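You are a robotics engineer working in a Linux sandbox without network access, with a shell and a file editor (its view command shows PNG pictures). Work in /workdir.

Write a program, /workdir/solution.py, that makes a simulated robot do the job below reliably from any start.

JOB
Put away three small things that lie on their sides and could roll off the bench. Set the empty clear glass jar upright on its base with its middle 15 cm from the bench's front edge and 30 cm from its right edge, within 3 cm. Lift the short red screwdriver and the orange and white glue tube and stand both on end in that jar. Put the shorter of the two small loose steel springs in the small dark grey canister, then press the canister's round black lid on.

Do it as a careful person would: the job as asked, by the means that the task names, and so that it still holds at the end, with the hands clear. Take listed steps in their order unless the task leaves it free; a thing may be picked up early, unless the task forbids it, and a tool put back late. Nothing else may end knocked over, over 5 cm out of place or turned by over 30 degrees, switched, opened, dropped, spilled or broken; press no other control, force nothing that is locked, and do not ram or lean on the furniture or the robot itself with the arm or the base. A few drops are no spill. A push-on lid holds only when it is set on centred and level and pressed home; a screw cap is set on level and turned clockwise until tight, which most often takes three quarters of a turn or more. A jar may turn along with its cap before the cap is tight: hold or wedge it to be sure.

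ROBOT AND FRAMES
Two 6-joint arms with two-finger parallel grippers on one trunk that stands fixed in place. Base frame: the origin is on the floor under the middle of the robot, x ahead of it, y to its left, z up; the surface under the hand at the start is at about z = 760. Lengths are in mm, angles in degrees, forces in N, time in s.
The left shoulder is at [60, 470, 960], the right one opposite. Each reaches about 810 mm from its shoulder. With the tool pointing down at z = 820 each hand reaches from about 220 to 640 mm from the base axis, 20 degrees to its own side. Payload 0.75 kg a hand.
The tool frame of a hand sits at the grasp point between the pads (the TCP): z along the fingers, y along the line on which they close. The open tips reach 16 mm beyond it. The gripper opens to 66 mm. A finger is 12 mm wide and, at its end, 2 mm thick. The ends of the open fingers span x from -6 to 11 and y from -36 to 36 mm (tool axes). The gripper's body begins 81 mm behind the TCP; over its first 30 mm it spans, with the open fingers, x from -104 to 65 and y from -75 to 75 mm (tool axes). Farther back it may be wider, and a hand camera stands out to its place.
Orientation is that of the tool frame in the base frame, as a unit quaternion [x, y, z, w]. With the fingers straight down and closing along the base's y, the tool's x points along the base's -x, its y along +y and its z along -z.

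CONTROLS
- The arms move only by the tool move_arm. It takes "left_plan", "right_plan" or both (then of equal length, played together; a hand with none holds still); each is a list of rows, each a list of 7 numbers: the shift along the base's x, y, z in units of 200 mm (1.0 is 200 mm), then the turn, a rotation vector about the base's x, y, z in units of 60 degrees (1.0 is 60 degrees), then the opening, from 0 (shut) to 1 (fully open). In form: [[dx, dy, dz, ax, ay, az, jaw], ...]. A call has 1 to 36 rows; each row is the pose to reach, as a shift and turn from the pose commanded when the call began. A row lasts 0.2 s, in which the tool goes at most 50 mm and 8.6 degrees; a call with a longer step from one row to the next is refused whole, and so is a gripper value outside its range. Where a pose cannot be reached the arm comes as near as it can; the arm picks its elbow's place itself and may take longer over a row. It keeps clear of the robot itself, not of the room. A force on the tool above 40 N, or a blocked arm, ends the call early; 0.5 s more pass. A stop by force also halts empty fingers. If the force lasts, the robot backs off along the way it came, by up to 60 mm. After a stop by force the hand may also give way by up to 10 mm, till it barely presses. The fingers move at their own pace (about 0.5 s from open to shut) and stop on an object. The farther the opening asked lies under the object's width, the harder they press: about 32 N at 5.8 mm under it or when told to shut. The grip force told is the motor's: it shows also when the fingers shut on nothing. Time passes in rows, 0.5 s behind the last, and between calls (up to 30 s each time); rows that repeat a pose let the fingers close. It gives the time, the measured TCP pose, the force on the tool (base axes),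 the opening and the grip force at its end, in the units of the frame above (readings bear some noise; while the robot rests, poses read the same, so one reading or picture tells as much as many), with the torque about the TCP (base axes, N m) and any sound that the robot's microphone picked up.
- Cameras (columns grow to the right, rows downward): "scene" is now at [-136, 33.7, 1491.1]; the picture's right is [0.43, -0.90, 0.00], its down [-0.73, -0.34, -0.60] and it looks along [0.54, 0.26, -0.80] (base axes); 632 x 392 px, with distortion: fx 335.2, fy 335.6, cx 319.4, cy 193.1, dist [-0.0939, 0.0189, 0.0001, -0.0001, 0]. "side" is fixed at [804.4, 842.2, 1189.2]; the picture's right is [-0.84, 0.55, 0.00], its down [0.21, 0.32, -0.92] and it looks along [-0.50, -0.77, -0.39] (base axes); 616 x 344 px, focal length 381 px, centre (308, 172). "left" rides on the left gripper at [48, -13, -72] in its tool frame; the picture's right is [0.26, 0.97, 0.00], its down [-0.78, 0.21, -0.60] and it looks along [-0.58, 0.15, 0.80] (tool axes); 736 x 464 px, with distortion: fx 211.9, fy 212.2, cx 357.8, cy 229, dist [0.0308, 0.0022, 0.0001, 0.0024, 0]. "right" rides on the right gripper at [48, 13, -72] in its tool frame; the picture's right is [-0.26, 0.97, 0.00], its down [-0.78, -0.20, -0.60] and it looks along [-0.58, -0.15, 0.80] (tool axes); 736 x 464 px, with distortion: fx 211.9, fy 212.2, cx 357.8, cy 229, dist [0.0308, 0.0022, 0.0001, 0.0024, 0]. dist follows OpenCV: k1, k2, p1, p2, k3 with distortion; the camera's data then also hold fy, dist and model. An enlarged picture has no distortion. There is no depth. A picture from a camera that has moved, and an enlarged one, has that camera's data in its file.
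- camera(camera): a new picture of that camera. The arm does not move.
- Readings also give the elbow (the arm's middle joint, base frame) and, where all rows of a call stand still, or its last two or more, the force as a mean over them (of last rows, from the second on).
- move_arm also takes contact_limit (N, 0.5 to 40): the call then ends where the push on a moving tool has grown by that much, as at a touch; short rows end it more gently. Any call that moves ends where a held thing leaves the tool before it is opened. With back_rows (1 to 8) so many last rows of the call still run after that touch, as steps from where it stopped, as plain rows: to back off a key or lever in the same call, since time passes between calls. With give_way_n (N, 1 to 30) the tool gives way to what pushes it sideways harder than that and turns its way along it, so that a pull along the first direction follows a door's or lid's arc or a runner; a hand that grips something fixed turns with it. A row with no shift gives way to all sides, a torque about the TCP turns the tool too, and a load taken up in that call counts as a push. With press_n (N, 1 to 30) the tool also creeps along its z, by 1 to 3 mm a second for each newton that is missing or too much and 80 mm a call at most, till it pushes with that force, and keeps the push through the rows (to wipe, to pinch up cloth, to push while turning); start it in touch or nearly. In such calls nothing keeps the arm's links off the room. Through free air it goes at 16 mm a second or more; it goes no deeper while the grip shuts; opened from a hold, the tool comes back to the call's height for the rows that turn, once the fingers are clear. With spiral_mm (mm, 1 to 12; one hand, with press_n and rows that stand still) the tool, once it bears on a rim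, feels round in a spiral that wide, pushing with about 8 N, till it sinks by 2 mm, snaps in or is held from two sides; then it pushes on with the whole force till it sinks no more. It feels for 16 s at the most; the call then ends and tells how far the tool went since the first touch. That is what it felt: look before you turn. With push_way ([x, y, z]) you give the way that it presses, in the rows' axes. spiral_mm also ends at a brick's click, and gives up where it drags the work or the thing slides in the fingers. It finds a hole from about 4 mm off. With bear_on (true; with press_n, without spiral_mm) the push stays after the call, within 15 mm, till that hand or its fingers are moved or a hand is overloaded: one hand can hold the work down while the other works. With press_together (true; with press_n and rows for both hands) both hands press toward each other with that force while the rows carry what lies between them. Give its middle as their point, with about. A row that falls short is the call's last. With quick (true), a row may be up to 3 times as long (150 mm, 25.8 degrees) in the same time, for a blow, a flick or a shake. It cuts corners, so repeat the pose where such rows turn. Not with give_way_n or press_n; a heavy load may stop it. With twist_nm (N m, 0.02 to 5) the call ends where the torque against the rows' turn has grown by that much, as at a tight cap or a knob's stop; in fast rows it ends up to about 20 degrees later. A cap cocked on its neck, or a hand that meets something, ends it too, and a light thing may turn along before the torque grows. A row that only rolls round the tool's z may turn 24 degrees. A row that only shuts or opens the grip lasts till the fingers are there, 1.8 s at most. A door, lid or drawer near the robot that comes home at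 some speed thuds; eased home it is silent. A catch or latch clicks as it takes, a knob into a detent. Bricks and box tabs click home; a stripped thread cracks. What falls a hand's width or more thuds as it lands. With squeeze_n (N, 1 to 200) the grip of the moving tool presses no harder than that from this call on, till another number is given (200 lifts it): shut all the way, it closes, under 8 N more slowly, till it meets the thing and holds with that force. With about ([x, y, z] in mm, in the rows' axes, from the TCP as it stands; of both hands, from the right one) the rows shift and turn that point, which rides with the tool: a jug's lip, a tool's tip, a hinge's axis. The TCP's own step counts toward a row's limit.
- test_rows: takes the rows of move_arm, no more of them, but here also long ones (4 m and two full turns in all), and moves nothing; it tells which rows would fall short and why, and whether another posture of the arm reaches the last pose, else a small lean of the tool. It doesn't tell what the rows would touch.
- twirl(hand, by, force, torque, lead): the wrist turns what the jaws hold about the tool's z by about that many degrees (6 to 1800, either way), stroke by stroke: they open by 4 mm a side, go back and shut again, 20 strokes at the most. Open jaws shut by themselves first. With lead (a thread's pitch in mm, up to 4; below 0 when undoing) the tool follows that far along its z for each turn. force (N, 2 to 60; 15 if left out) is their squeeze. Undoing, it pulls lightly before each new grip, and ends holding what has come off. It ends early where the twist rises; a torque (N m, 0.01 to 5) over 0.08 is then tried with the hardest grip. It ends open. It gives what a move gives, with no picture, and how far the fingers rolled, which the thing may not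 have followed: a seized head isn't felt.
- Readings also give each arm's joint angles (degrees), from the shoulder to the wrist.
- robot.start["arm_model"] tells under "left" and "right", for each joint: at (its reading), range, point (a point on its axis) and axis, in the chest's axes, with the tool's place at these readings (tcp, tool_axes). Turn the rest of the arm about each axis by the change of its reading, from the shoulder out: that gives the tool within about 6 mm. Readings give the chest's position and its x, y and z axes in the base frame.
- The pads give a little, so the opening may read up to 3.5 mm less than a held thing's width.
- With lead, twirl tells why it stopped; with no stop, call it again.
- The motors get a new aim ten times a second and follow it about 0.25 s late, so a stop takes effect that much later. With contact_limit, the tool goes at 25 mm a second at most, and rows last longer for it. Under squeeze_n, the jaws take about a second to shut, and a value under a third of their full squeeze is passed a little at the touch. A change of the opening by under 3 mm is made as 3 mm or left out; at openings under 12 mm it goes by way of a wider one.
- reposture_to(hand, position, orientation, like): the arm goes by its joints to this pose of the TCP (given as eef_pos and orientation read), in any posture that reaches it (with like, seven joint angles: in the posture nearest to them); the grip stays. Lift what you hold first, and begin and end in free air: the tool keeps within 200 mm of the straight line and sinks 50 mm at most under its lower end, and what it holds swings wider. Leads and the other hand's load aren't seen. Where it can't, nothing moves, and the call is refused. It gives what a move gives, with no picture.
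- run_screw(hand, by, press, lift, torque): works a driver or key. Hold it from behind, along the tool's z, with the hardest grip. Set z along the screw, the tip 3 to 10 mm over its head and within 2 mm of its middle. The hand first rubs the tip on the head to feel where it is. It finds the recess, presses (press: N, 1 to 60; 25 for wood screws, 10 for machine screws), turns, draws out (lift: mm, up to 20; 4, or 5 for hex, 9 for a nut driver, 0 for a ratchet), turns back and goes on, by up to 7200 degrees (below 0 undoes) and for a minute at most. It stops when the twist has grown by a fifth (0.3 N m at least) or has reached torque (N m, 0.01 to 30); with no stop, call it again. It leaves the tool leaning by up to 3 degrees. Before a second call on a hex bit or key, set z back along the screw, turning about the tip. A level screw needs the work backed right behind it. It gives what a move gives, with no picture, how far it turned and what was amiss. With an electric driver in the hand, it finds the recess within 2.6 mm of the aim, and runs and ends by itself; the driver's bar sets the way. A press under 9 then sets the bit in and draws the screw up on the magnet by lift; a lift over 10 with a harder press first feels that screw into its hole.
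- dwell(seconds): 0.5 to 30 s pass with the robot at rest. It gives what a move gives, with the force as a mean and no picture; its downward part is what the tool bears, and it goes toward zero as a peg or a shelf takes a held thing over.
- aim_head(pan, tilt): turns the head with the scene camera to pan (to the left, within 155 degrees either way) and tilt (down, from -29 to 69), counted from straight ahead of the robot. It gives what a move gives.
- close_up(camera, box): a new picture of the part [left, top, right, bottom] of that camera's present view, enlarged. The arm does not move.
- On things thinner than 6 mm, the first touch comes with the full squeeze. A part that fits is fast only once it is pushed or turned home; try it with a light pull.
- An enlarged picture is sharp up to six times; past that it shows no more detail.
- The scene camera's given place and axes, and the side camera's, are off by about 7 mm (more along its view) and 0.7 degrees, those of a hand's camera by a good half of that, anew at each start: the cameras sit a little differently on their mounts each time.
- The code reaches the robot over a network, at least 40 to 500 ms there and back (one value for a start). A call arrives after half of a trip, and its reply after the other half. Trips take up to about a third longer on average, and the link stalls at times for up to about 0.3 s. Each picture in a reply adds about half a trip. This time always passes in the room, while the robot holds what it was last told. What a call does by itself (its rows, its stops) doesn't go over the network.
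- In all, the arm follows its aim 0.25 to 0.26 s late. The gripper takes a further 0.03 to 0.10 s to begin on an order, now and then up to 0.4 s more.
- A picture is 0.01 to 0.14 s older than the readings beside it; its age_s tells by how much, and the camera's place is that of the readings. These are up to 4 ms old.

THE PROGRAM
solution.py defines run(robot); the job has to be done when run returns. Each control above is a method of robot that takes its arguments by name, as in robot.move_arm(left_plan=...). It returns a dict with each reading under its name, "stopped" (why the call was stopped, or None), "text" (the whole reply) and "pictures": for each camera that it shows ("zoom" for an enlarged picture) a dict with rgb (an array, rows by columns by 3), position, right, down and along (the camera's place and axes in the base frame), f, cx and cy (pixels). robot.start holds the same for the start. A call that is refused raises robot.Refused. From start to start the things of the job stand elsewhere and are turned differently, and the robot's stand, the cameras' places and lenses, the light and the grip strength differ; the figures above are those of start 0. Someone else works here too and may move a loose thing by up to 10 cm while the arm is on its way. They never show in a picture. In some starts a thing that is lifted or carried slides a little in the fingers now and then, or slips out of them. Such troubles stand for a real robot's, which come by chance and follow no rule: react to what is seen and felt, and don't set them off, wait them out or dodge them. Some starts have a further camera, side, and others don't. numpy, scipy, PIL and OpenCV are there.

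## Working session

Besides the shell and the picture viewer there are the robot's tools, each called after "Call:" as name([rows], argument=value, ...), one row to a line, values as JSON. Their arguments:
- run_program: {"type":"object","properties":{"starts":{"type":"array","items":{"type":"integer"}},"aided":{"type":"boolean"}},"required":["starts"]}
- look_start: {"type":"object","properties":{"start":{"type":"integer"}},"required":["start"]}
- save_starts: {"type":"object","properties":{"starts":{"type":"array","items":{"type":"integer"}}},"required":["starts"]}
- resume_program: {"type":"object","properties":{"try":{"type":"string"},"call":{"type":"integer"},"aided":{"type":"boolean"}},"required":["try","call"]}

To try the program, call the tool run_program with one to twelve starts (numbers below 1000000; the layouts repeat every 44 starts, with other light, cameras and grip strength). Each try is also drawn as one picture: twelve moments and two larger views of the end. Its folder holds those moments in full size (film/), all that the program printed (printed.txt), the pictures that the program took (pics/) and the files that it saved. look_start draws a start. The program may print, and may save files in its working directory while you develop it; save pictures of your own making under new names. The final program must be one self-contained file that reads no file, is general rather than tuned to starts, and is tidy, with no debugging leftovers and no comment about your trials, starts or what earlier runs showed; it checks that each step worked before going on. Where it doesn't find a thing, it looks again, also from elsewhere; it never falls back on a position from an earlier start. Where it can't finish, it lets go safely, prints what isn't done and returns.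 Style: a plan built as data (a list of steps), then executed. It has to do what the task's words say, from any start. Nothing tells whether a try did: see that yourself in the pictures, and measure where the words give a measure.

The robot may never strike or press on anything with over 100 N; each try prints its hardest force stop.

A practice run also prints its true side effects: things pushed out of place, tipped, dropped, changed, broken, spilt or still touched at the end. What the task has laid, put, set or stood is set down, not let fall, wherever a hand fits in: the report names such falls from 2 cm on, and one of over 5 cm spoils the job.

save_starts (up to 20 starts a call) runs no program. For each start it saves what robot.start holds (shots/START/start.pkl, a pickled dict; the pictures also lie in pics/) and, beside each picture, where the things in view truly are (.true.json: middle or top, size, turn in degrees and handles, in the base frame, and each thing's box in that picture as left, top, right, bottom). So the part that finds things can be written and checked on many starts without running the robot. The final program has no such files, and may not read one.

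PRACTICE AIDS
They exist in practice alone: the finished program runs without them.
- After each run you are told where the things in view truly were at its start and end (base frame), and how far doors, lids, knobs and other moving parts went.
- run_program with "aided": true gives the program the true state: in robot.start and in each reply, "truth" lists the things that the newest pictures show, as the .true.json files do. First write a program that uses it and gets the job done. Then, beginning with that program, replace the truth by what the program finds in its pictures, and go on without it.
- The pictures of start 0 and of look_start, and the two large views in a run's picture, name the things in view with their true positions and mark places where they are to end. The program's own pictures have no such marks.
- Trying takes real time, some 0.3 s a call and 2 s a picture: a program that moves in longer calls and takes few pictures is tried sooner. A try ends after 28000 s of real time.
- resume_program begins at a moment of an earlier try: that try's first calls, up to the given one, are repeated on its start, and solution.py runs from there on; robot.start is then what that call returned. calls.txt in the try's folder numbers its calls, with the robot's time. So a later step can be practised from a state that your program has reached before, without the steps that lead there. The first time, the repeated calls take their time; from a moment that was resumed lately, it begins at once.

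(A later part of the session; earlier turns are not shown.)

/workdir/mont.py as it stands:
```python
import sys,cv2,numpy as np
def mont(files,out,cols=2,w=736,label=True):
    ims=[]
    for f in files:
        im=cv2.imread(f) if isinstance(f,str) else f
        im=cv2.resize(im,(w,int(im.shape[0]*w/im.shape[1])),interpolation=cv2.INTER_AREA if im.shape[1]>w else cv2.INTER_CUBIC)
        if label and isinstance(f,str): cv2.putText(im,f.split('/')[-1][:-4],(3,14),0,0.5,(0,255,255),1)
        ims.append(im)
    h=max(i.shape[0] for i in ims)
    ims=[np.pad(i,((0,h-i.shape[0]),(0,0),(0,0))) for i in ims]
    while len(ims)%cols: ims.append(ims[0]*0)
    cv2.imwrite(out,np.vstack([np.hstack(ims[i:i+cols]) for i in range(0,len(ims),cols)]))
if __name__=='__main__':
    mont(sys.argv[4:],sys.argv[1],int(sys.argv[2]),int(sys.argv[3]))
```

```bash
cd /workdir && cut -c1-200 runs/018_start46/notes.txt | grep -v "take the\|look at the" | awk '$1>86'
```

```text
87 spot glass jar [([462.0, -68.0], 0.68), ([315.0, 210.0], 0.37), ([700.0, -116.0], 0.35)] [463.0, -67.0, 792.0] tilt 0
87 spot canister [([296.0, -74.0], 0.56), ([368.0, -111.0], 0.31), ([310.0, 199.0], 0.29)] [295.0, -74.0, 784.0] tilt 0
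87 spot canister lid [([370.0, -111.0], 0.78), ([293.0, -79.0], 0.46), ([591.0, 12.0], 0.46)] [370.0, -110.0, 763.0] tilt 0
87 spot screwdriver [([631.0, 402.0], 0.53), ([486.0, 467.0], 0.23), ([464.0, 466.0], 0.22)] [632.0, 403.0, 770.0] tilt 83
87 spot glue tube [([633.0, 441.0], 0.56), ([640.0, 424.0], 0.27), ([618.0, 480.0], 0.22)] [635.0, 439.0, 767.0] tilt 90
87 == set the jar at its place
87 carry the jar cost 22.3 [('right', 'h45 p40 r0', 36, 30), ('right', 'h58 p40 r0', 20, 75)]
90 refit glass jar 0.41 by [6.5 1.9 0. ] vs truth [5.7, 1.3, 0.5] tilt 0/0
92   settle 2 1.3
94   settle 2 2.0
95 grip glass jar gap 4.8 of 4 33.5 force [ 2.7  3.2 -2.5]
95 find a way for the jar cost 14.1 [('right', 'h45 p40 r0', 38, 38), ('right', 'h52 p40 r0', 31, 67), ('right', 'h58 p40 r0', 22, 87)]
98   settle 1 1.6
99 down [0.2 2.1 1.8] [2.3 3.2 6.6] 
103 refit glass jar 0.46 by [-1.8 -0.7 -0. ] vs truth [0.8, 1.0, 0.5] tilt 0/0
103 == stand the screwdriver in the jar
103 reach into the glass jar cost 15.4 [('right', 'h59 p39 r0', 25, 58)]
107 refit screwdriver 0.41 by [0.3 0.  0. ] vs truth [-0.9, -0.5, 0.2] tilt 84/83
108   settle 1 0.7
109 refit screwdriver 0.41 by [ 0.3 -0.4  0. ] vs truth [-0.6, -0.9, 0.2] tilt 84/83
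111   settle 1 0.7
112 down [ 0.9 -1.3 -1.3] [2.4 0.4 8. ] 
113 grip screwdriver gap 20.1 of 19.6 33.0 force [-2.4  0.7  7.5]
114 pass the screwdriver on cost 1.0 [('left', 'h-90 p72 r0', 37, 54), ('right', 'h90 p72 r0', 43, 39)]
120 inspect screwdriver 0.28 [-2.5  1.8 -2. ] 6.5 gap 19.0 vs truth [0.6, 0.6, -1.0] tilt 40/144
121   settle 1 1.2
124 inspect screwdriver 0.29 [-0.5  0.6  0.2] 0.1 gap 19.0 vs truth [0.8, 0.5, -0.8] tilt 40/144
126   settle 2 0.5
127 grip screwdriver gap 3.7 of 5.4 32.8 force [10.7  9.3 -1.2]
132 inspect screwdriver 0.32 [ 0.3 -1.9 -1.6] 4.7 gap 4.1 vs truth [1.0, -1.4, -0.6] tilt 35/144
132 reach into the glass jar cost 4.6 [('right', 'h59 p44 r0', 26, 56)]
136 inspect screwdriver 0.27 [ 1.7 -0.4  0.4] -0.3 gap 4.1 vs truth [-0.2, -3.0, 2.0] tilt 1/179
137 refit glass jar 0.46 by [-1.4 -0.9  0. ] vs truth [-0.6, 0.1, 0.5] tilt 0/0
137 reach into the glass jar cost 3.1 [('right', 'h59 p43 r0', 26, 55)]
138   settle 1 0.7
140   settle 2 0.8
141 down [0.9 1.  2.3] [2.8 1.8 5.2] 
142 held [404.0, 93.0, 811.0] tilt 179 vessel [408.0, 99.0, 792.0] tilt 0
147 on end screwdriver 0.23 vs truth [2.5, 0.6, 1.9] tilt 15/180
147 after [404.0, 93.0, 811.0] tilt 180 vessel [408.0, 99.0, 792.0] tilt 0
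147 == stand the glue tube in the jar
147 reach into the glass jar cost 59.6 [('left', 'h-140 p12 r0', 30, 31)]
151 refit glue tube 0.51 by [0.8 0.6 0. ] vs truth [-1.7, 2.6, 0.5] tilt 90/90
152   settle 1 0.3
153 refit glue tube 0.5 by [ 0.3 -0.1  0. ] vs truth [-1.4, 2.5, 0.5] tilt 90/90
158   settle 4 1.2
159 down [-0.2  0.6 -1.3] [ 0.3 -0.5  4.7] 
160 grip glue tube gap 13.6 of 15.0 19.3 force [-2.8  0.6  5.5]
161 set the glue tube down cost 23.6 [('left', 'h29 p10 r-10', 23, 23), ('right', 'h29 p10 r0', 25, 28)]
164   settle 2 1.4
165 down [0.8 1.5 1.5] [-7.3 13.9  7.5] 
172 refit glue tube 0.49 by [ 0.3 -0.7  0. ] vs truth [-2.8, -1.1, 0.5] tilt 90/90
173   settle 1 1.4
174 refit glue tube 0.47 by [0.1 0.1 0. ] vs truth [-2.7, -1.0, 0.5] tilt 90/90
176   settle 1 0.9
177 down [1.4 1.  0.3] [-4.1 -4.5  8.2] 
178 grip glue tube gap 12.9 of 15.0 19.8 force [ -9.1 -12.9   5.8]
179 pass the glue tube on cost 0.9 [('right', 'h90 p59 r0', 43, 19), ('left', 'h-90 p59 r0', 47, 102)]
185 inspect glue tube 0.34 [-2.1 -0.6 -0.3] 2.4 gap 12.9 vs truth [-0.3, -4.3, -2.2] tilt 50/130
186   settle 1 0.8
189 inspect glue tube 0.36 [-0.1 -0.1 -0.1] -0.0 gap 12.9 vs truth [-0.2, -4.4, -2.1] tilt 50/130
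194   settle 5 1.0
195 grip glue tube gap 12.9 of 15.0 19.4 force [ 4.4 -2.8  5.1]
200 inspect glue tube 0.41 [ 0.5  1.4 -0.2] 0.2 gap 12.9 vs truth [0.3, -4.5, -2.2] tilt 50/130
200 reach into the glass jar cost 41.7 [('left', 'h-120 p12 r0', 31, 27)]
204 inspect glue tube 0.34 [-0.6 -2.   1.1] 2.9 gap 12.9 vs truth [0.8, -0.8, -4.4] tilt 3/177
205 refit glass jar 0.62 by [ 0.9 -0.2  0. ] vs truth [0.4, -0.1, 0.5] tilt 0/0
205 reach into the glass jar cost 40.1 [('left', 'h-120 p15 r0', 32, 27)]
209   settle 4 1.1
215   settle 6 2.7
216 down [ 0.4 -3.1 11.9] [ 5.2 -7.7 23.8] 
216 TROUBLE the glue tube did not go into the glass jar
217 == stand the glue tube in the jar
217 reach into the glass jar cost 40.1 [('left', 'h-120 p15 r0', 32, 27)]
220 inspect glue tube 0.33 [ 2.2 -6.4 -0.8] 17.8 gap 12.9 vs truth [0.8, -0.9, -4.8] tilt 18/163
221 refit glass jar 0.61 by [4.7 5.1 0. ] vs truth [1.1, -1.0, 0.5] tilt 0/0
221 reach into the glass jar cost 42.7 [('left', 'h20 p34 r0', 32, 27)]
224 inspect glue tube 0.39 [ 0.1 -0.3 -0.5] -2.7 gap 12.9 vs truth [0.1, 0.2, -3.6] tilt 4/175
225 refit glass jar 0.47 by [-1.3  0.4  0. ] vs truth [-0.3, -0.5, 0.5] tilt 0/0
225 reach into the glass jar cost 38.5 [('left', 'h20 p31 r0', 33, 24)]
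227   settle 2 0.9
229   settle 2 0.9
230 down [ 0.7 -3.3  1. ] [-10.3  13.7   3.9] 
231 held [422.0, 105.0, 805.0] tilt 157 vessel [410.0, 111.0, 792.0] tilt 0
236 on end glue tube 0.25 vs truth [-4.9, -4.6, 0.4] tilt 21/147
236 after [427.0, 96.0, 793.0] tilt 147 vessel [413.0, 103.0, 792.0] tilt 0
236 == put the short spring in the canister
236 spot short spring [([634.0, 303.0], 0.41), ([633.0, 492.0], 0.4), ([385.0, 386.0], 0.38)] [636.0, 304.0, 764.0] tilt 90
238 refit short spring 0.46 by [2.2 0.7 0. ] vs truth [-0.2, -0.3, 0.3] tilt 90/90
238   twin 0.39
238 reach into the canister cost 20.0 [('right', 'h59 p12 r0', 44, 60)]
241 refit short spring 0.46 by [-0.4 -0.4  0. ] vs truth [-0.6, -0.7, 0.3] tilt 90/90
241   twin 0.36
242   settle 1 1.7
243 refit short spring 0.46 by [0.6 0.6 0. ] vs truth [-0.1, -0.1, 0.3] tilt 90/90
243   twin 0.38
249   settle 5 0.7
250 down [ 1.  -0.5  1.7] [ 4.5 -1.5  4.8] 
251 grip short spring gap 6.8 of 8.6 22.4 force [ 9.3 -3.   4.5]
252 pass the short spring on cost 0.3 [('left', 'h-90 p56 r0', 42, 61), ('right', 'h90 p56 r0', 42, 19)]
258 inspect short spring 0.37 [ 2.6  3.  -0.6] -2.9 gap 6.8 vs truth [0.7, -2.3, 0.3] tilt 26/29
259   settle 1 1.1
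262 inspect short spring 0.38 [ 0.4 -0.2 -0.2] 0.0 gap 6.8 vs truth [0.5, -2.3, 0.8] tilt 26/29
264   settle 2 1.0
265 grip short spring gap 6.8 of 8.6 23.2 force [11.4  9.5 -0.2]
270 inspect short spring 0.38 [-0.5  1.8 -1. ] -1.0 gap 6.8 vs truth [0.1, -1.5, -0.4] tilt 27/28
270 reach into the canister cost 1.4 [('right', 'h59 p26 r0', 49, 59)]
274 inspect short spring 0.46 [ 0.7 -0.3  0.5] 1.0 gap 6.8 vs truth [-1.0, -1.1, 1.2] tilt 1/2
275 refit canister 0.57 by [-1.   0.2  0. ] vs truth [-0.2, -0.1, 0.5] tilt 0/0
275 reach into the canister cost 0.0 [('right', 'h59 p27 r0', 48, 59)]
279   settle 4 0.9
282   settle 3 1.4
283 down [-0.4  0.7 -1.5] [-0.7  0.9  5.5] 
284 held [295.0, -72.0, 795.0] tilt 3 vessel [293.0, -75.0, 785.0] tilt 0
290 refit canister 0.58 by [-0.9 -1.1  0. ] vs truth [0.9, 0.7, 0.5] tilt 0/0
291 glint 0.85
291 after [296.0, -72.0, 777.0] tilt 0 vessel [293.0, -76.0, 784.0] tilt 0
291 == press the lid on the canister
291 bring the lid to the canister cost 0.2 [('right', 'h49 p0 r0', 31, 38), ('right', 'h59 p0 r0', 38, 63)]
294 refit canister lid 0.59 by [0.1 1.7 0. ] vs truth [0.1, 0.2, 0.5] tilt 0/0
295   settle 1 1.9
296 refit canister lid 0.57 by [-1.2 -0.5  0. ] vs truth [-1.1, -0.3, 0.5] tilt 0/0
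298   settle 2 0.7
299 down [-0.7 -0.4 -0.2] [0.8 0.1 9.2] 
300 grip canister lid gap 34.7 of 35.4 33.5 force [-7.6 -8.9  6.7]
301 reach the canister cost 0.3 [('right', 'h44 p0 r0', 39, 66)]
304 inspect canister lid 0.56 [ 1.8 -0.7  0.4] -3.7 gap 34.7 vs truth [-1.1, -1.2, 2.3] tilt 4/0
305 refit canister 0.66 by [-1.3 -0.6  0. ] vs truth [-0.4, 0.1, 0.5] tilt 0/0
305 reach the canister cost 0.3 [('right', 'h44 p-3 r0', 36, 64)]
307   settle 2 1.3
312   settle 5 1.1
312 before [293.0, -75.0, 813.0] tilt 4 vessel [293.0, -76.0, 784.0] tilt 0
313 down [-0.7 -1.1 -0.5] [-1.3 -2.6  6.3] 
314 pressed snap stopped in row 7 (right hand): it sank and bears again, or is held from two sides; the commanded pose is now the measured one [ 0.9  0.4 -1.7] [294.0, -75.0, 809.0] tilt 2 vessel [294
316 after [294.0, -76.0, 809.0] tilt 0 vessel [294.0, -76.0, 784.0] tilt 0
316 == look over the result
318 refit canister lid 0.7 by [-0.1 -0.1 -2. ] vs truth [-0.6, 0.5, -0.2] tilt 0/0
321 refit glass jar 0.55 by [ 1.6 -2.   0. ] vs truth [0.4, -0.5, 0.5] tilt 0/0
324 on end screwdriver 0.3 vs truth [1.7, 0.8, 2.6] tilt 37/144
327 on end glue tube 0.21 vs truth [-6.2, -6.2, -0.5] tilt 31/147
```

View /workdir/runs/018_start80/film.png

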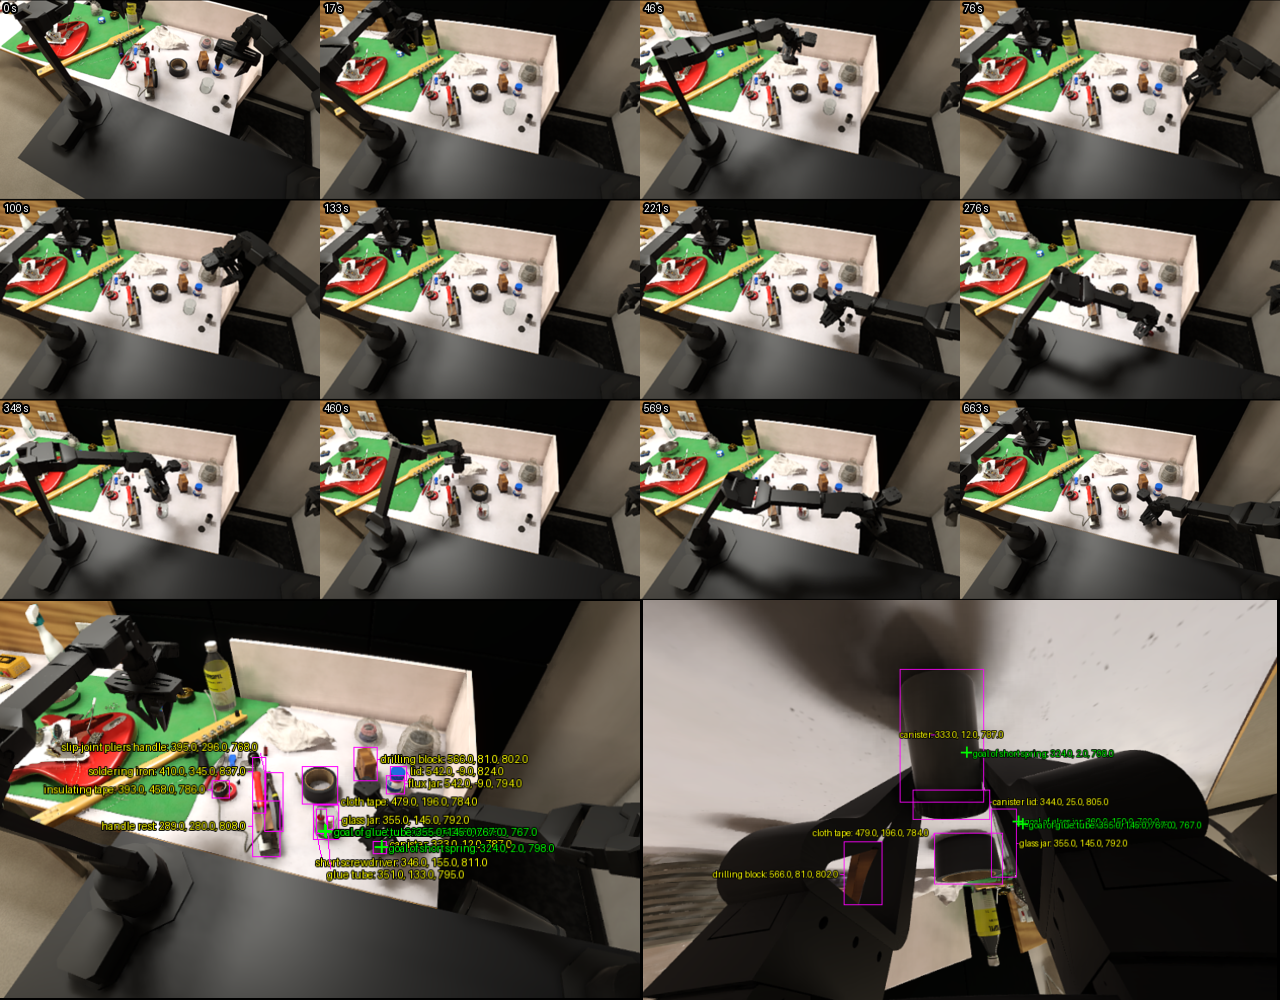

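```bash
cd /workdir && for s in 48 51 68; do echo "#### $s"; cut -c1-170 runs/018_start$s/notes.txt | grep -v "take the\|look at the\|settle [1-3]\|twin\|spot\|pass the\|touch the" | awk '$1>86' | grep -v "refit.*\(glue\|screwdriver\|spring\)" ; done
```

```text
#### 48
87 == set the jar at its place
87 carry the jar cost 23.7 [('right', 'h45 p40 r0', 30, 30), ('right', 'h58 p40 r0', 20, 76)]
90 refit glass jar 0.45 by [0.2 0.1 0. ] vs truth [0.2, 0.1, 0.5] tilt 0/0
93 grip glass jar gap 5.5 of 4 30.5 force [-1.5 -3.2  5.6]
93 find a way for the jar cost 16.3 [('right', 'h45 p40 r0', 32, 52), ('right', 'h52 p40 r0', 32, 55), ('right', 'h58 p40 r0', 21, 86)]
97 down [ 0.4 -0.  -0.2] [-1.8 -7.4  5.1] 
101 refit glass jar 0.44 by [-3.1 -1.6  0.5] vs truth [-1.4, -1.6, 0.5] tilt 0/0
101 == stand the screwdriver in the jar
101 reach into the glass jar cost 14.7 [('right', 'h58 p39 r0', 26, 58)]
110 down [-1.3 -0.6 -2.1] [2.7 0.5 6.8] 
111 grip screwdriver gap 21.6 of 19.6 31.3 force [-2.   0.7  5.4]
118 inspect screwdriver 0.27 [-2.6  1.6 -0.4] 1.7 gap 20.9 vs truth [0.8, 1.3, -0.6] tilt 35/146
123 inspect screwdriver 0.28 [-0.3  1.2 -0.3] -0.8 gap 20.7 vs truth [1.5, -0.5, -0.6] tilt 34/146
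125 grip screwdriver gap 4.0 of 5.4 31.1 force [-9.9 -9.9  3.3]
130 inspect screwdriver 0.34 [-0.8  1.3 -0.4] 0.3 gap 4.0 vs truth [1.5, 0.4, 0.6] tilt 34/146
130 reach into the glass jar cost 5.2 [('right', 'h58 p39 r0', 26, 59)]
134 inspect screwdriver 0.24 [ 0.9 -2.1  0.8] 1.6 gap 4.0 vs truth [-0.2, -0.4, 0.8] tilt 2/179
135 refit glass jar 0.4 by [1.1 0.9 0. ] vs truth [-0.3, -0.8, 0.5] tilt 0/0
135 reach into the glass jar cost 3.8 [('right', 'h58 p41 r0', 26, 57)]
139   settle 4 1.0
143 down [1.2 0.9 0.5] [ -6.3 -11.    5. ] 
144 held [404.0, 92.0, 811.0] tilt 177 vessel [410.0, 100.0, 792.0] tilt 0
149 on end screwdriver 0.21 vs truth [2.3, 0.9, 1.8] tilt 19/180
149 after [406.0, 93.0, 811.0] tilt 180 vessel [410.0, 100.0, 792.0] tilt 0
149 == stand the glue tube in the jar
149 reach into the glass jar cost 59.0 [('left', 'h-140 p12 r0', 30, 31)]
161 down [-0.4 -1.1 -1.6] [4.8 1.6 5.2] 
162 grip glue tube gap 13.6 of 15.0 19.3 force [2.2 0.7 5.6]
163 set the glue tube down cost 22.8 [('left', 'h29 p10 r-10', 24, 19), ('right', 'h29 p10 r0', 24, 34)]
168 down [-0.1 -0.9  2.1] [ 2.  -5.2  6.9] 
181 down [-0.8 -0.9 -0.8] [-3.2 -1.6  9.9] 
182 grip glue tube gap 13.0 of 15.0 17.7 force [-2.6 -2.3 11.5]
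189 inspect glue tube 0.32 [ 1.9 -0.6  1.2] -0.4 gap 13.0 vs truth [0.5, -3.2, -1.6] tilt 49/130
194 inspect glue tube 0.31 [ 0.  -0.2 -0. ] -1.1 gap 13.0 vs truth [0.5, -3.3, -2.4] tilt 48/130
198   settle 4 1.2
199 grip glue tube gap 13.0 of 15.0 20.1 force [12.6 -9.3  0.4]
204 inspect glue tube 0.38 [ 0.7  0.8 -0.8] 0.0 gap 13.0 vs truth [-0.0, -3.1, -2.2] tilt 48/130
204 reach into the glass jar cost 41.1 [('left', 'h-130 p12 r0', 30, 29)]
208 inspect glue tube 0.3 [-0.2  1.3  1. ] -1.3 gap 13.0 vs truth [0.3, -0.3, -5.3] tilt 2/177
209 refit glass jar 0.63 by [ 1.1 -0.   0. ] vs truth [0.8, -0.8, 0.5] tilt 0/0
209 reach into the glass jar cost 39.6 [('left', 'h-130 p11 r0', 31, 29)]
215   settle 6 1.6
218 TROUBLE something is in the way of the left hand
219 == stand the glue tube in the jar
219 reach into the glass jar cost 39.5 [('left', 'h-130 p11 r0', 31, 29)]
222 inspect glue tube 0.05 [-0.8  0.6  1.7] -1.2 gap 13.0 vs truth [1.6, -1.1, -27.3] tilt 1/153
223 refit glass jar 0.65 by [2.2 5.8 0. ] vs truth [1.1, 0.0, 0.5] tilt 0/0
223 reach into the glass jar cost 29.3 [('left', 'h90 p11 r0', 28, 17)]
226 inspect glue tube 0.08 [ 4.1 -1.3  0.7] 5.4 gap 13.0 vs truth [0.0, -0.6, -20.1] tilt 4/154
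227 refit glass jar 0.63 by [-0.1 -0.1  0. ] vs truth [1.0, -0.0, 0.5] tilt 0/0
227 reach into the glass jar cost 23.9 [('left', 'h90 p11 r0', 28, 17)]
232 down [-0.2 -1.1  0.2] [ 3.2 -5.   6.3] 
233 held [405.0, 116.0, 817.0] tilt 153 vessel [412.0, 105.0, 792.0] tilt 0
238 on end glue tube 0.23 vs truth [-0.4, -4.9, -2.0] tilt 39/148
238 after [399.0, 117.0, 793.0] tilt 148 vessel [413.0, 112.0, 792.0] tilt 0
238 == put the short spring in the canister
246 reach into the canister cost 20.2 [('right', 'h50 p12 r0', 31, 56)]
252 look round cost 3.0 [('left', 'h-16 p20 r0', 33, 158)]
254 look round cost 2.2 [('left', 'h-16 p0 r0', 35, 155)]
256 look round cost 4.3 [('left', 'h-16 p20 r0', 37, 151)]
258 look round cost 6.3 [('left', 'h-16 p40 r0', 32, 142)]
260 look round cost 6.2 [('left', 'h-16 p40 r0', 40, 146)]
262 look round cost 2.3 [('left', 'h-16 p0 r0', 32, 177)]
264 look round cost 2.6 [('left', 'h-16 p0 r0', 42, 155)]
283   settle 4 1.3
284 down [-0.1  0.  -0.9] [ 6.4 -2.4  4. ] 
285 grip short spring gap 6.8 of 8.6 23.3 force [18.  -7.   7.3]
292 inspect short spring 0.31 [0.9 4.3 0. ] -4.7 gap 6.8 vs truth [1.0, -2.4, -0.7] tilt 19/23
296 inspect short spring 0.35 [ 0.6 -0.3 -0.5] -0.0 gap 6.8 vs truth [0.6, -2.3, -0.0] tilt 19/23
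300 grip short spring gap 6.8 of 8.6 25.1 force [10.   7.8  0.4]
305 inspect short spring 0.37 [ 1.   1.5 -0.3] -2.7 gap 6.8 vs truth [1.3, -1.2, 0.3] tilt 22/23
305 reach into the canister cost 1.5 [('right', 'h50 p29 r0', 39, 45)]
309 inspect short spring 0.44 [-1.1 -0.2  0.4] 0.0 gap 6.8 vs truth [1.2, -1.1, -1.2] tilt 0/2
310 refit canister 0.6 by [-1.6 -1.2  0. ] vs truth [0.3, -0.7, 0.5] tilt 0/0
310 reach into the canister cost 0.0 [('right', 'h50 p29 r0', 39, 45)]
316   settle 4 0.6
317 down [-0.7 -1.7 -1. ] [1.3 2.4 4.9] 
318 held [411.0, -57.0, 799.0] tilt 2 vessel [409.0, -58.0, 785.0] tilt 0
324 refit canister 0.56 by [-6.2 -4.7  0. ] vs truth [0.1, -0.4, 0.5] tilt 0/0
325 glint 1.06
325 after [409.0, -56.0, 777.0] tilt 0 vessel [406.0, -60.0, 784.0] tilt 0
325 == press the lid on the canister
325 bring the lid to the canister cost 3.4 [('right', 'h49 p10 r0', 36, 40), ('right', 'h50 p10 r0', 31, 56)]
328 refit canister lid 0.55 by [-0.5  0.4  0. ] vs truth [-0.5, -0.4, 0.5] tilt 0/0
330 refit canister lid 0.62 by [-0.1 -0.5  0. ] vs truth [-0.6, -0.9, 0.5] tilt 0/0
332 down [ 0.9 -0.  -0.3] [-10.8 -11.6   8.8] 
333 grip canister lid gap 34.5 of 35.4 30.9 force [ -7.3 -11.7   8.5]
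334 reach the canister cost 0.1 [('right', 'h50 p10 r0', 31, 56)]
337 inspect canister lid 0.71 [0.3 0.8 1. ] 3.7 gap 34.5 vs truth [-0.2, -0.8, -0.1] tilt 5/1
338 refit canister 0.42 by [1.1 1.5 0. ] vs truth [1.1, 1.1, 0.5] tilt 0/0
338 reach the canister cost 0.3 [('right', 'h50 p14 r0', 33, 52)]
344   settle 4 0.9
344 before [407.0, -58.0, 816.0] tilt 4 vessel [406.0, -60.0, 784.0] tilt 0
345 down [0.6 0.7 0.9] [-1.4 -3.4  7.1] 
346 pressed snap stopped in row 15 (right hand): it sank and bears again, or is held from two sides; the commanded pose is now the measured one [ 2.5  1.  -4.3] [410.0, -
348 after [410.0, -56.0, 809.0] tilt 0 vessel [410.0, -56.0, 784.0] tilt 0
348 == look over the result
350 refit canister lid 0.69 by [-0.2  0.8  0.6] vs truth [-0.2, -0.6, -0.2] tilt 0/0
353 refit glass jar 0.63 by [1.5 7.7 0. ] vs truth [1.5, 0.6, 0.5] tilt 0/0
356 on end screwdriver 0.2 vs truth [-1.4, -0.1, 2.8] tilt 13/156
359 on end glue tube 0.21 vs truth [-2.5, -6.0, 0.5] tilt 20/148
#### 51
87 == set the jar at its place
87 carry the jar cost 7.5 [('left', 'h-51 p30 r0', 28, 34), ('left', 'h-45 p30 r0', 43, 29)]
91 refit glass jar 0.5 by [ 1.5 -0.9  0. ] vs truth [6.5, 3.9, 0.5] tilt 0/0
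94 grip glass jar gap 4.5 of 4 33.0 force [-3.   4.4  4.3]
94 find a way for the jar cost 4.2 [('left', 'h-51 p30 r0', 30, 76), ('left', 'h-48 p30 r0', 43, 69), ('left', 'h-45 p30 r0', 44, 37)]
98 down [-0.4  0.2  0. ] [-0.4 -2.5  7.8] 
102 refit glass jar 0.48 by [ 0.2 -0.9 -0.7] vs truth [5.1, 3.2, 0.5] tilt 0/0
102 == stand the screwdriver in the jar
102 reach into the glass jar cost 20.0 [('left', 'h-45 p12 r0', 51, 52)]
111 down [-0.3 -0.6  1.7] [ 6.5 -0.4  5.9] 
112 grip screwdriver gap 20.1 of 19.6 33.3 force [-14.    0.7   5.8]
113 set the screwdriver down cost 14.7 [('left', 'h64 p5 r-10', 29, 49), ('right', 'h64 p10 r0', 25, 53)]
118 down [0.1 1.4 0.3] [-5.6  9.3  7. ] 
130 down [-0.6 -1.8 -1.5] [-1.  -0.8  5.3] 
131 grip screwdriver gap 20.4 of 19.6 33.0 force [-2.9 -5.4  5.3]
138 inspect screwdriver 0.26 [-2.4  1.  -0.8] 0.9 gap 20.4 vs truth [5.2, 3.7, 0.6] tilt 53/126
142 inspect screwdriver 0.26 [-2.5 -0.7  0.7] 1.4 gap 20.4 vs truth [5.5, 1.3, 0.6] tilt 54/126
146   settle 4 1.1
147 grip screwdriver gap 3.9 of 5.4 32.6 force [ 3.2 -2.2 -0.8]
152 inspect screwdriver 0.26 [-0.1 -1.5 -0.4] 2.6 gap 3.9 vs truth [6.0, 2.7, 0.3] tilt 52/126
152 reach into the glass jar cost 2.2 [('left', 'h-45 p15 r0', 52, 47)]
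156 inspect screwdriver 0.22 [ 0.5  0.8 -0.3] -2.2 gap 3.9 vs truth [5.5, 2.0, -0.5] tilt 3/177
157 refit glass jar 0.63 by [-0.8  0.4  0. ] vs truth [4.3, 3.7, 0.5] tilt 0/0
157 reach into the glass jar cost 0.1 [('left', 'h-45 p13 r0', 51, 51)]
163 down [ 0.8 -0.3 -0.4] [ 2.6 -2.1  7.7] 
164 held [362.0, 158.0, 811.0] tilt 180 vessel [369.0, 150.0, 792.0] tilt 0
169 on end screwdriver 0.24 vs truth [7.2, 2.3, 1.9] tilt 17/180
169 after [362.0, 158.0, 811.0] tilt 180 vessel [369.0, 150.0, 792.0] tilt 0
169 == stand the glue tube in the jar
169 reach into the glass jar cost 57.4 [('left', 'h-110 p12 r0', 42, 26)]
178 down [ 0.9 -0.2  0.3] [ 4.6 -0.2  8.5] 
179 grip glue tube gap 13.5 of 15.0 19.9 force [-3.7  0.9  6. ]
180 set the glue tube down cost 14.0 [('left', 'h64 p0 r-10', 30, 44), ('right', 'h64 p10 r0', 25, 53)]
184 down [-0.3 -0.5 -0.1] [ 2.1 -5.5  6.1] 
197 down [-0.   0.2  0.8] [ 2.6  5.1 11.7] 
198 grip glue tube gap 12.9 of 15.0 19.4 force [ 2.5  2.7 10.6]
205 inspect glue tube 0.33 [-4.3 -0.9 -0.3] 1.7 gap 12.9 vs truth [4.3, -0.7, -1.0] tilt 49/132
210 inspect glue tube 0.35 [-0.8  0.9 -0. ] -0.3 gap 12.9 vs truth [4.3, 0.3, -1.2] tilt 48/132
212 grip glue tube gap 12.9 of 15.0 19.0 force [-5.1  7.4  1.4]
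217 inspect glue tube 0.36 [-0.4  0.1 -0.3] -0.9 gap 12.9 vs truth [4.2, -0.8, -1.2] tilt 49/132
217 reach into the glass jar cost 39.1 [('left', 'h-100 p11 r0', 43, 22)]
221 inspect glue tube 0.36 [ 1.1 -0.9  1.2] 2.6 gap 12.9 vs truth [4.5, 2.8, -3.0] tilt 2/179
222 refit glass jar 0.63 by [-0.4 -0.1  0. ] vs truth [5.0, 2.6, 0.5] tilt 0/0
222 reach into the glass jar cost 37.4 [('left', 'h-100 p14 r0', 43, 24)]
226   settle 4 0.3
230 down [0.5 0.  0.5] [ 3.2 -2.6  6.9] 
231 held [367.0, 136.0, 795.0] tilt 179 vessel [369.0, 150.0, 792.0] tilt 0
236 on end glue tube 0.16 vs truth [4.4, 3.7, -2.1] tilt 2/180
236 after [368.0, 135.0, 795.0] tilt 180 vessel [369.0, 150.0, 792.0] tilt 0
236 == put the short spring in the canister
238 reach into the canister cost 20.0 [('left', 'h-54 p12 r0', 48, 34)]
244 look round cost 3.0 [('left', 'h-12 p20 r0', 47, 161)]
246 look round cost 2.2 [('left', 'h-12 p0 r0', 45, 159)]
248 look round cost 2.3 [('left', 'h-12 p0 r0', 32, 113)]
250 look round cost 4.6 [('left', 'h-12 p20 r0', 30, 104)]
252 look round cost 4.2 [('left', 'h-12 p20 r0', 41, 161)]
254 look round cost 2.3 [('left', 'h-12 p0 r0', 44, 167)]
256 look round cost 2.6 [('left', 'h-12 p0 r0', 48, 162)]
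274   settle 4 1.2
275 down [-0.9  0.9 -0.3] [10.9 -2.8 12.7] 
276 grip short spring gap 6.9 of 8.6 26.1 force [-7.7  0.9  7.2]
277 set the short spring down cost 13.3 [('left', 'h64 p-5 r0', 27, 26), ('right', 'h64 p10 r0', 25, 53)]
282 down [ 0.4 -1.2  1. ] [ 2.6 -6.4  5.5] 
296 down [-0.7 -0.8  1.1] [-4.4 -7.4  8.7] 
297 grip short spring gap 7.2 of 8.6 14.4 force [-4.7 -8.   9.6]
304 inspect short spring 0.29 [-1.7 -1.5 -1. ] -1.8 gap 7.2 vs truth [4.5, 4.5, 1.2] tilt 43/45
308 inspect short spring 0.31 [ 0.  -0.3  0. ] -0.0 gap 7.2 vs truth [4.5, 4.3, 0.4] tilt 43/45
310 grip short spring gap 7.2 of 8.6 14.3 force [-7.3  8.1 -0.1]
315 inspect short spring 0.36 [-1.   1.8 -0.8] 1.5 gap 7.2 vs truth [5.2, 2.9, 0.3] tilt 41/45
315 reach into the canister cost 1.8 [('left', 'h-54 p14 r0', 46, 33)]
319 inspect short spring 0.41 [ 1.1 -0.6 -0.2] 2.9 gap 7.2 vs truth [5.5, 1.6, 0.7] tilt 2/4
320 refit canister 0.35 by [-0.4 -2.5  0. ] vs truth [3.5, 1.0, 0.5] tilt 0/0
320 reach into the canister cost 0.1 [('left', 'h-55 p17 r0', 44, 35)]
325 down [-0.3  0.5 -0.6] [ 2.6 -3.4  6.6] 
326 held [293.0, 136.0, 797.0] tilt 6 vessel [293.0, 136.0, 784.0] tilt 0
332 refit canister 0.59 by [0.3 1.6 0. ] vs truth [4.9, 2.6, 0.5] tilt 0/0
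333 glint 1.47
333 after [293.0, 135.0, 777.0] tilt 0 vessel [293.0, 136.0, 784.0] tilt 0
333 == press the lid on the canister
333 bring the lid to the canister cost 14.7 [('left', 'h-63 p25 r0', 24, 51), ('left', 'h-54 p25 r0', 38, 29)]
336 refit canister lid 0.7 by [1.1 0.5 0. ] vs truth [7.3, 3.1, 0.5] tilt 0/0
338 refit canister lid 0.68 by [0. 0. 0.] vs truth [7.3, 3.1, 0.5] tilt 0/0
341 down [ 2.2 -1.  -0.3] [-4.1 10.   4.4] 
342 grip canister lid gap 33.9 of 35.4 32.6 force [-1.7  2.5  4.9]
343 reach the canister cost 0.4 [('left', 'h-69 p25 r0', 39, 22)]
346 inspect canister lid 0.75 [-0.2  0.2  0. ] 0.0 gap 33.9 vs truth [4.8, 2.6, 0.8] tilt 0/0
347 refit canister 0.36 by [ 0.6 -0.2  0. ] vs truth [5.5, 2.5, 0.5] tilt 0/0
347 reach the canister cost 0.0 [('left', 'h-69 p25 r0', 39, 22)]
353   settle 5 0.1
353 before [294.0, 136.0, 815.0] tilt 0 vessel [293.0, 136.0, 784.0] tilt 0
354 down [-0.3  0.4 -2.3] [ 0.8 -0.1  7.7] 
355 pressed snap stopped in row 14 (left hand): it sank and bears again, or is held from two sides; the commanded pose is now the measured one [ 2.7 -2.9 -3.8] [296.0, 13
357 after [297.0, 133.0, 809.0] tilt 0 vessel [297.0, 133.0, 784.0] tilt 0
357 == look over the result
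359 refit canister lid 0.64 by [-0.1  0.1  0.2] vs truth [4.5, 2.2, -0.2] tilt 0/0
361 refit glass jar 0.59 by [0.1 0.7 0. ] vs truth [5.1, 3.3, 0.5] tilt 0/0
364 on end screwdriver 0.27 vs truth [5.3, 3.9, 1.6] tilt 9/180
367 on end glue tube 0.15 vs truth [4.2, 3.0, -2.1] tilt 2/180
#### 68
87 == set the jar at its place
87 carry the jar cost 23.1 [('right', 'h44 p40 r0', 32, 30), ('right', 'h57 p40 r0', 20, 41)]
90 refit glass jar 0.44 by [2.6 0.5 0. ] vs truth [2.5, -3.0, 0.5] tilt 0/0
95   settle 4 2.3
96 grip glass jar gap 4.7 of 4 21.8 force [-1.7 -1.8 -1.7]
96 find a way for the jar cost 15.8 [('right', 'h44 p41 r0', 34, 51), ('right', 'h51 p40 r0', 29, 100), ('right', 'h57 p40 r0', 21, 57)]
98 STOPPED stopped in row 6 (right hand): the held thing left the tool; the commanded pose is now the measured one
99 LOST glass jar 0.0 [418.7  64.9 843.8] [462.0, 17.0, 792.0] tilt 0
99 TROUBLE the glass jar slipped out of the fingers
100 == set the jar at its place
100 look round cost 5.9 [('right', 'h53 p40 r0', 37, 126)]
102 look round cost 4.1 [('right', 'h53 p20 r0', 34, 175)]
104 look round cost 5.6 [('left', 'h-48 p0 r0', 35, 168)]
107 look round cost 6.3 [('left', 'h-48 p40 r0', 42, 157)]
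109 look round cost 6.2 [('left', 'h-48 p40 r0', 38, 157)]
111 look round cost 4.3 [('left', 'h-48 p20 r0', 39, 155)]
113 look round cost 2.5 [('left', 'h-48 p0 r0', 44, 154)]
116 carry the jar cost 7.6 [('left', 'h-49 p35 r0', 29, 32), ('left', 'h-46 p35 r0', 42, 25)]
119 refit glass jar 0.42 by [0.9 0.9 0. ] vs truth [2.2, -2.9, 0.5] tilt 0/0
122 grip glass jar gap 4.7 of 4 20.8 force [ 5.1 -5.9  8.1]
122 find a way for the jar cost 3.7 [('left', 'h-48 p35 r-0', 31, 69), ('left', 'h-47 p35 r-0', 38, 58), ('left', 'h-46 p35 r0', 45, 32)]
127 down [-0.4  0.4 -1.4] [ 1.8 -0.5  6.3] 
131 refit glass jar 0.44 by [-0.3 -1.2 -0.5] vs truth [3.8, -3.4, 0.5] tilt 0/0
131 == stand the screwdriver in the jar
131 reach into the glass jar cost 15.3 [('right', 'h57 p39 r0', 25, 58)]
141   settle 4 0.7
142 down [-1.5  0.5 -0.7] [0.4 0.1 8.4] 
143 grip screwdriver gap 21.7 of 19.6 20.9 force [-5.8  1.   7.4]
150 inspect screwdriver 0.28 [-1.3  1.2 -1.3] 0.6 gap 20.8 vs truth [2.6, -2.4, 0.2] tilt 37/143
155 inspect screwdriver 0.29 [-1.   0.4 -0.9] 1.0 gap 20.8 vs truth [1.7, -2.1, -0.7] tilt 38/143
158 grip screwdriver gap 4.0 of 5.4 20.7 force [7.4 6.3 0.3]
163 inspect screwdriver 0.35 [-1.1 -0.7 -2.1] 3.0 gap 4.3 vs truth [1.9, -2.3, -0.3] tilt 35/143
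163 reach into the glass jar cost 4.7 [('right', 'h57 p42 r0', 26, 58)]
167 inspect screwdriver 0.29 [ 0.6 -0.3  1. ] 0.6 gap 4.3 vs truth [0.8, -3.7, 1.6] tilt 0/178
168 refit glass jar 0.49 by [-3.1 -0.1  0. ] vs truth [0.7, -3.5, 0.5] tilt 0/0
168 reach into the glass jar cost 2.7 [('right', 'h57 p42 r0', 27, 57)]
174 down [1.1 2.7 1.8] [-5.1 -8.2  3.5] 
175 held [412.0, 89.0, 812.0] tilt 177 vessel [417.0, 95.0, 792.0] tilt 0
180 on end screwdriver 0.25 vs truth [3.7, -2.3, 1.9] tilt 17/180
180 after [412.0, 91.0, 811.0] tilt 180 vessel [417.0, 95.0, 792.0] tilt 0
180 == stand the glue tube in the jar
180 reach into the glass jar cost 59.4 [('left', 'h-110 p12 r0', 30, 28)]
191 down [-0.1 -0.1 -0.9] [-5.3 -1.7  8.7] 
192 grip glue tube gap 13.6 of 15.0 20.7 force [-0.3 -0.3  6.9]
193 set the glue tube down cost 22.3 [('left', 'h29 p10 r-10', 23, 23), ('right', 'h29 p10 r0', 25, 31)]
196 down [ 1.3 -1.   3.4] [ 1.4 -5.6  9.5] 
209 down [-0.2 -0.5 -0.5] [0.4 2.3 9.3] 
210 grip glue tube gap 13.0 of 15.0 21.1 force [-0.3 -0.7  9.3]
217 inspect glue tube 0.29 [-0.  -2.  -1.4] -0.2 gap 13.0 vs truth [1.7, -6.4, -1.8] tilt 48/130
221 inspect glue tube 0.32 [ 0.1 -0.3  0.1] -0.1 gap 13.0 vs truth [1.6, -6.5, -2.6] tilt 48/130
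224 grip glue tube gap 13.0 of 15.0 20.8 force [10.8 -9.6 -0.5]
229 inspect glue tube 0.28 [ 0.4  1.5 -2.5] -1.8 gap 13.0 vs truth [0.8, -7.7, -1.8] tilt 50/131
229 reach into the glass jar cost 41.4 [('left', 'h-100 p10 r0', 30, 30)]
233 inspect glue tube 0.31 [ 0.2 -0.7  2.5] 0.9 gap 13.0 vs truth [2.3, -4.3, -4.4] tilt 1/179
234 refit glass jar 0.65 by [2.1 0.3 0. ] vs truth [2.8, -3.2, 0.5] tilt 0/0
234 reach into the glass jar cost 40.2 [('left', 'h-100 p11 r0', 30, 29)]
239 down [0.4 0.8 2. ] [ 1.7 -2.   7.2] 
240 held [417.0, 92.0, 813.0] tilt 121 vessel [416.0, 95.0, 793.0] tilt 1
245 on end glue tube 0.2 vs truth [5.7, 4.2, 4.6] tilt 16/132
245 after [423.0, 90.0, 789.0] tilt 132 vessel [416.0, 95.0, 792.0] tilt 0
245 == put the short spring in the canister
247 reach into the canister cost 20.0 [('left', 'h-50 p12 r0', 45, 22)]
253 TROUBLE something is in the way of the left hand
254 == put the short spring in the canister
254 reach into the canister cost 20.0 [('left', 'h-50 p12 r0', 45, 22)]
266   settle 5 0.4
267 down [ 1.1 -2.1  1.9] [-7.   2.2  4.5] 
268 grip short spring gap 7.1 of 8.6 16.9 force [ 3.  -0.7  5.2]
269 set the short spring down cost 22.2 [('left', 'h89 p-11 r0', 22, 24), ('right', 'h89 p10 r0', 25, 37)]
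274 down [0.  1.5 0.3] [ 0.2 -1.7  9.5] 
286 down [ 0.3 -0.8 -0.7] [ 4.6  5.3 11.5] 
287 grip short spring gap 7.1 of 8.6 16.5 force [-2.9 -8.7  5.2]
294 inspect short spring 0.26 [ 1.  -1.6 -2.7] -4.3 gap 7.1 vs truth [2.0, -2.6, 0.1] tilt 40/42
298 inspect short spring 0.26 [ 0.1 -0.7  0. ] -0.8 gap 7.1 vs truth [2.0, -3.0, 0.6] tilt 39/42
304   settle 6 0.9
305 grip short spring gap 7.1 of 8.6 17.6 force [ 5.9 -5.5  0.3]
310 inspect short spring 0.28 [-0.1  3.1 -1.4] 6.6 gap 7.1 vs truth [0.8, -5.2, 0.3] tilt 32/42
310 reach into the canister cost 6.3 [('left', 'h-20 p19 r0', 47, 22)]
314 inspect short spring 0.29 [-1.8  0.4  1. ] -1.9 gap 7.1 vs truth [6.2, -4.9, -3.2] tilt 2/10
315 refit canister 0.46 by [1.3 0.9 0. ] vs truth [3.3, -1.6, 0.5] tilt 0/0
315 reach into the canister cost 3.8 [('left', 'h-20 p17 r0', 46, 22)]
319 down [ 0.8 -1.6  5.3] [ 0.6 -3.3 12.2] 
320 held [348.0, 121.0, 805.0] tilt 9 vessel [351.0, 120.0, 784.0] tilt 0
326 refit canister 0.59 by [ 0.2 -5.   0. ] vs truth [2.5, -2.6, 0.5] tilt 0/0
327 glint 1.59
327 after [350.0, 118.0, 777.0] tilt 0 vessel [351.0, 117.0, 784.0] tilt 0
327 == press the lid on the canister
327 bring the lid to the canister cost 24.3 [('right', 'h19 p40 r0', 39, 35), ('right', 'h63 p40 r0', 23, 33)]
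331 refit canister lid 0.67 by [-1.2  0.5  0. ] vs truth [-1.7, -3.0, 0.5] tilt 0/0
334 refit canister lid 0.65 by [-0.2  0.1  0. ] vs truth [-1.9, -2.9, 0.5] tilt 0/0
338 down [0.7 0.2 0.3] [ -8.9 -14.4  11.2] 
339 grip canister lid gap 34.4 of 35.4 20.8 force [ -6.3 -11.   11.5]
340 reach the canister cost 10.7 [('right', 'h63 p41 r0', 23, 34)]
343 inspect canister lid 0.39 [-0.   2.5 -2. ] 0.0 gap 34.4 vs truth [1.9, -3.1, -0.2] tilt 1/1
344 refit canister 0.54 by [-2.5 -2.5  0. ] vs truth [0.0, -5.2, 0.5] tilt 0/0
344 reach the canister cost 6.0 [('right', 'h63 p41 r0', 24, 38)]
348   settle 4 1.4
353   settle 5 1.1
353 before [350.0, 115.0, 816.0] tilt 1 vessel [351.0, 117.0, 784.0] tilt 0
354 down [ 0.5 -0.  -2. ] [ -5.7 -13.3   2.3] 
355 pressed snap stopped in row 15 (right hand): it sank and bears again, or is held from two sides; the commanded pose is now the measured one [ 2.7  4.  -4.8] [352.0, 1
357 after [351.0, 119.0, 809.0] tilt 0 vessel [351.0, 119.0, 784.0] tilt 0
357 == look over the result
360 refit canister lid 0.65 by [-0.1  0.9  1. ] vs truth [2.9, -1.8, -0.2] tilt 0/0
362 refit glass jar 0.65 by [-0.8  0.7  0. ] vs truth [3.0, -2.4, 0.5] tilt 0/0
365 on end screwdriver 0.2 vs truth [5.6, -1.8, 1.9] tilt 17/162
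368 on end glue tube 0.22 vs truth [4.4, 1.0, 4.5] tilt 20/132
```

```bash
cd /workdir && ls runs/018_start44/ | head -100 | tr '\n' ' '; python3 mont.py v/m.png 3 520 runs/018_start44/fit_148_*.jpg runs/018_start44/fit_225_*.jpg runs/018_start46/fit_147_*.jpg runs/018_start46/fit_205_*.jpg runs/018_start51/fit_169_*.jpg runs/018_start51/fit_222_*.jpg
```

```text
cal.pkl calls.txt film film.png fit_091_left.jpg fit_102_left.jpg fit_105_left.jpg fit_108_left.jpg fit_123_left.jpg fit_123_right.jpg fit_123_scene.jpg fit_127_left.jpg fit_127_right.jpg fit_127_scene.jpg fit_134_left.jpg fit_134_right.jpg fit_134_scene.jpg fit_138_right.jpg fit_138_scene.jpg fit_139_right.jpg fit_148_right.jpg fit_148_scene.jpg fit_152_left.jpg fit_155_left.jpg fit_171_right.jpg fit_177_right.jpg fit_185_right.jpg fit_187_right.jpg fit_202_left.jpg fit_202_right.jpg fit_202_scene.jpg fit_210_left.jpg fit_210_right.jpg fit_210_scene.jpg fit_220_left.jpg fit_220_right.jpg fit_220_scene.jpg fit_224_left.jpg fit_224_scene.jpg fit_225_left.jpg fit_236_left.jpg fit_236_scene.jpg fit_237_left.jpg fit_240_left.jpg fit_240_scene.jpg fit_241_left.jpg fit_244_left.jpg fit_244_scene.jpg fit_245_left.jpg log.pkl notes.txt pics printed.txt solution.py 
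```

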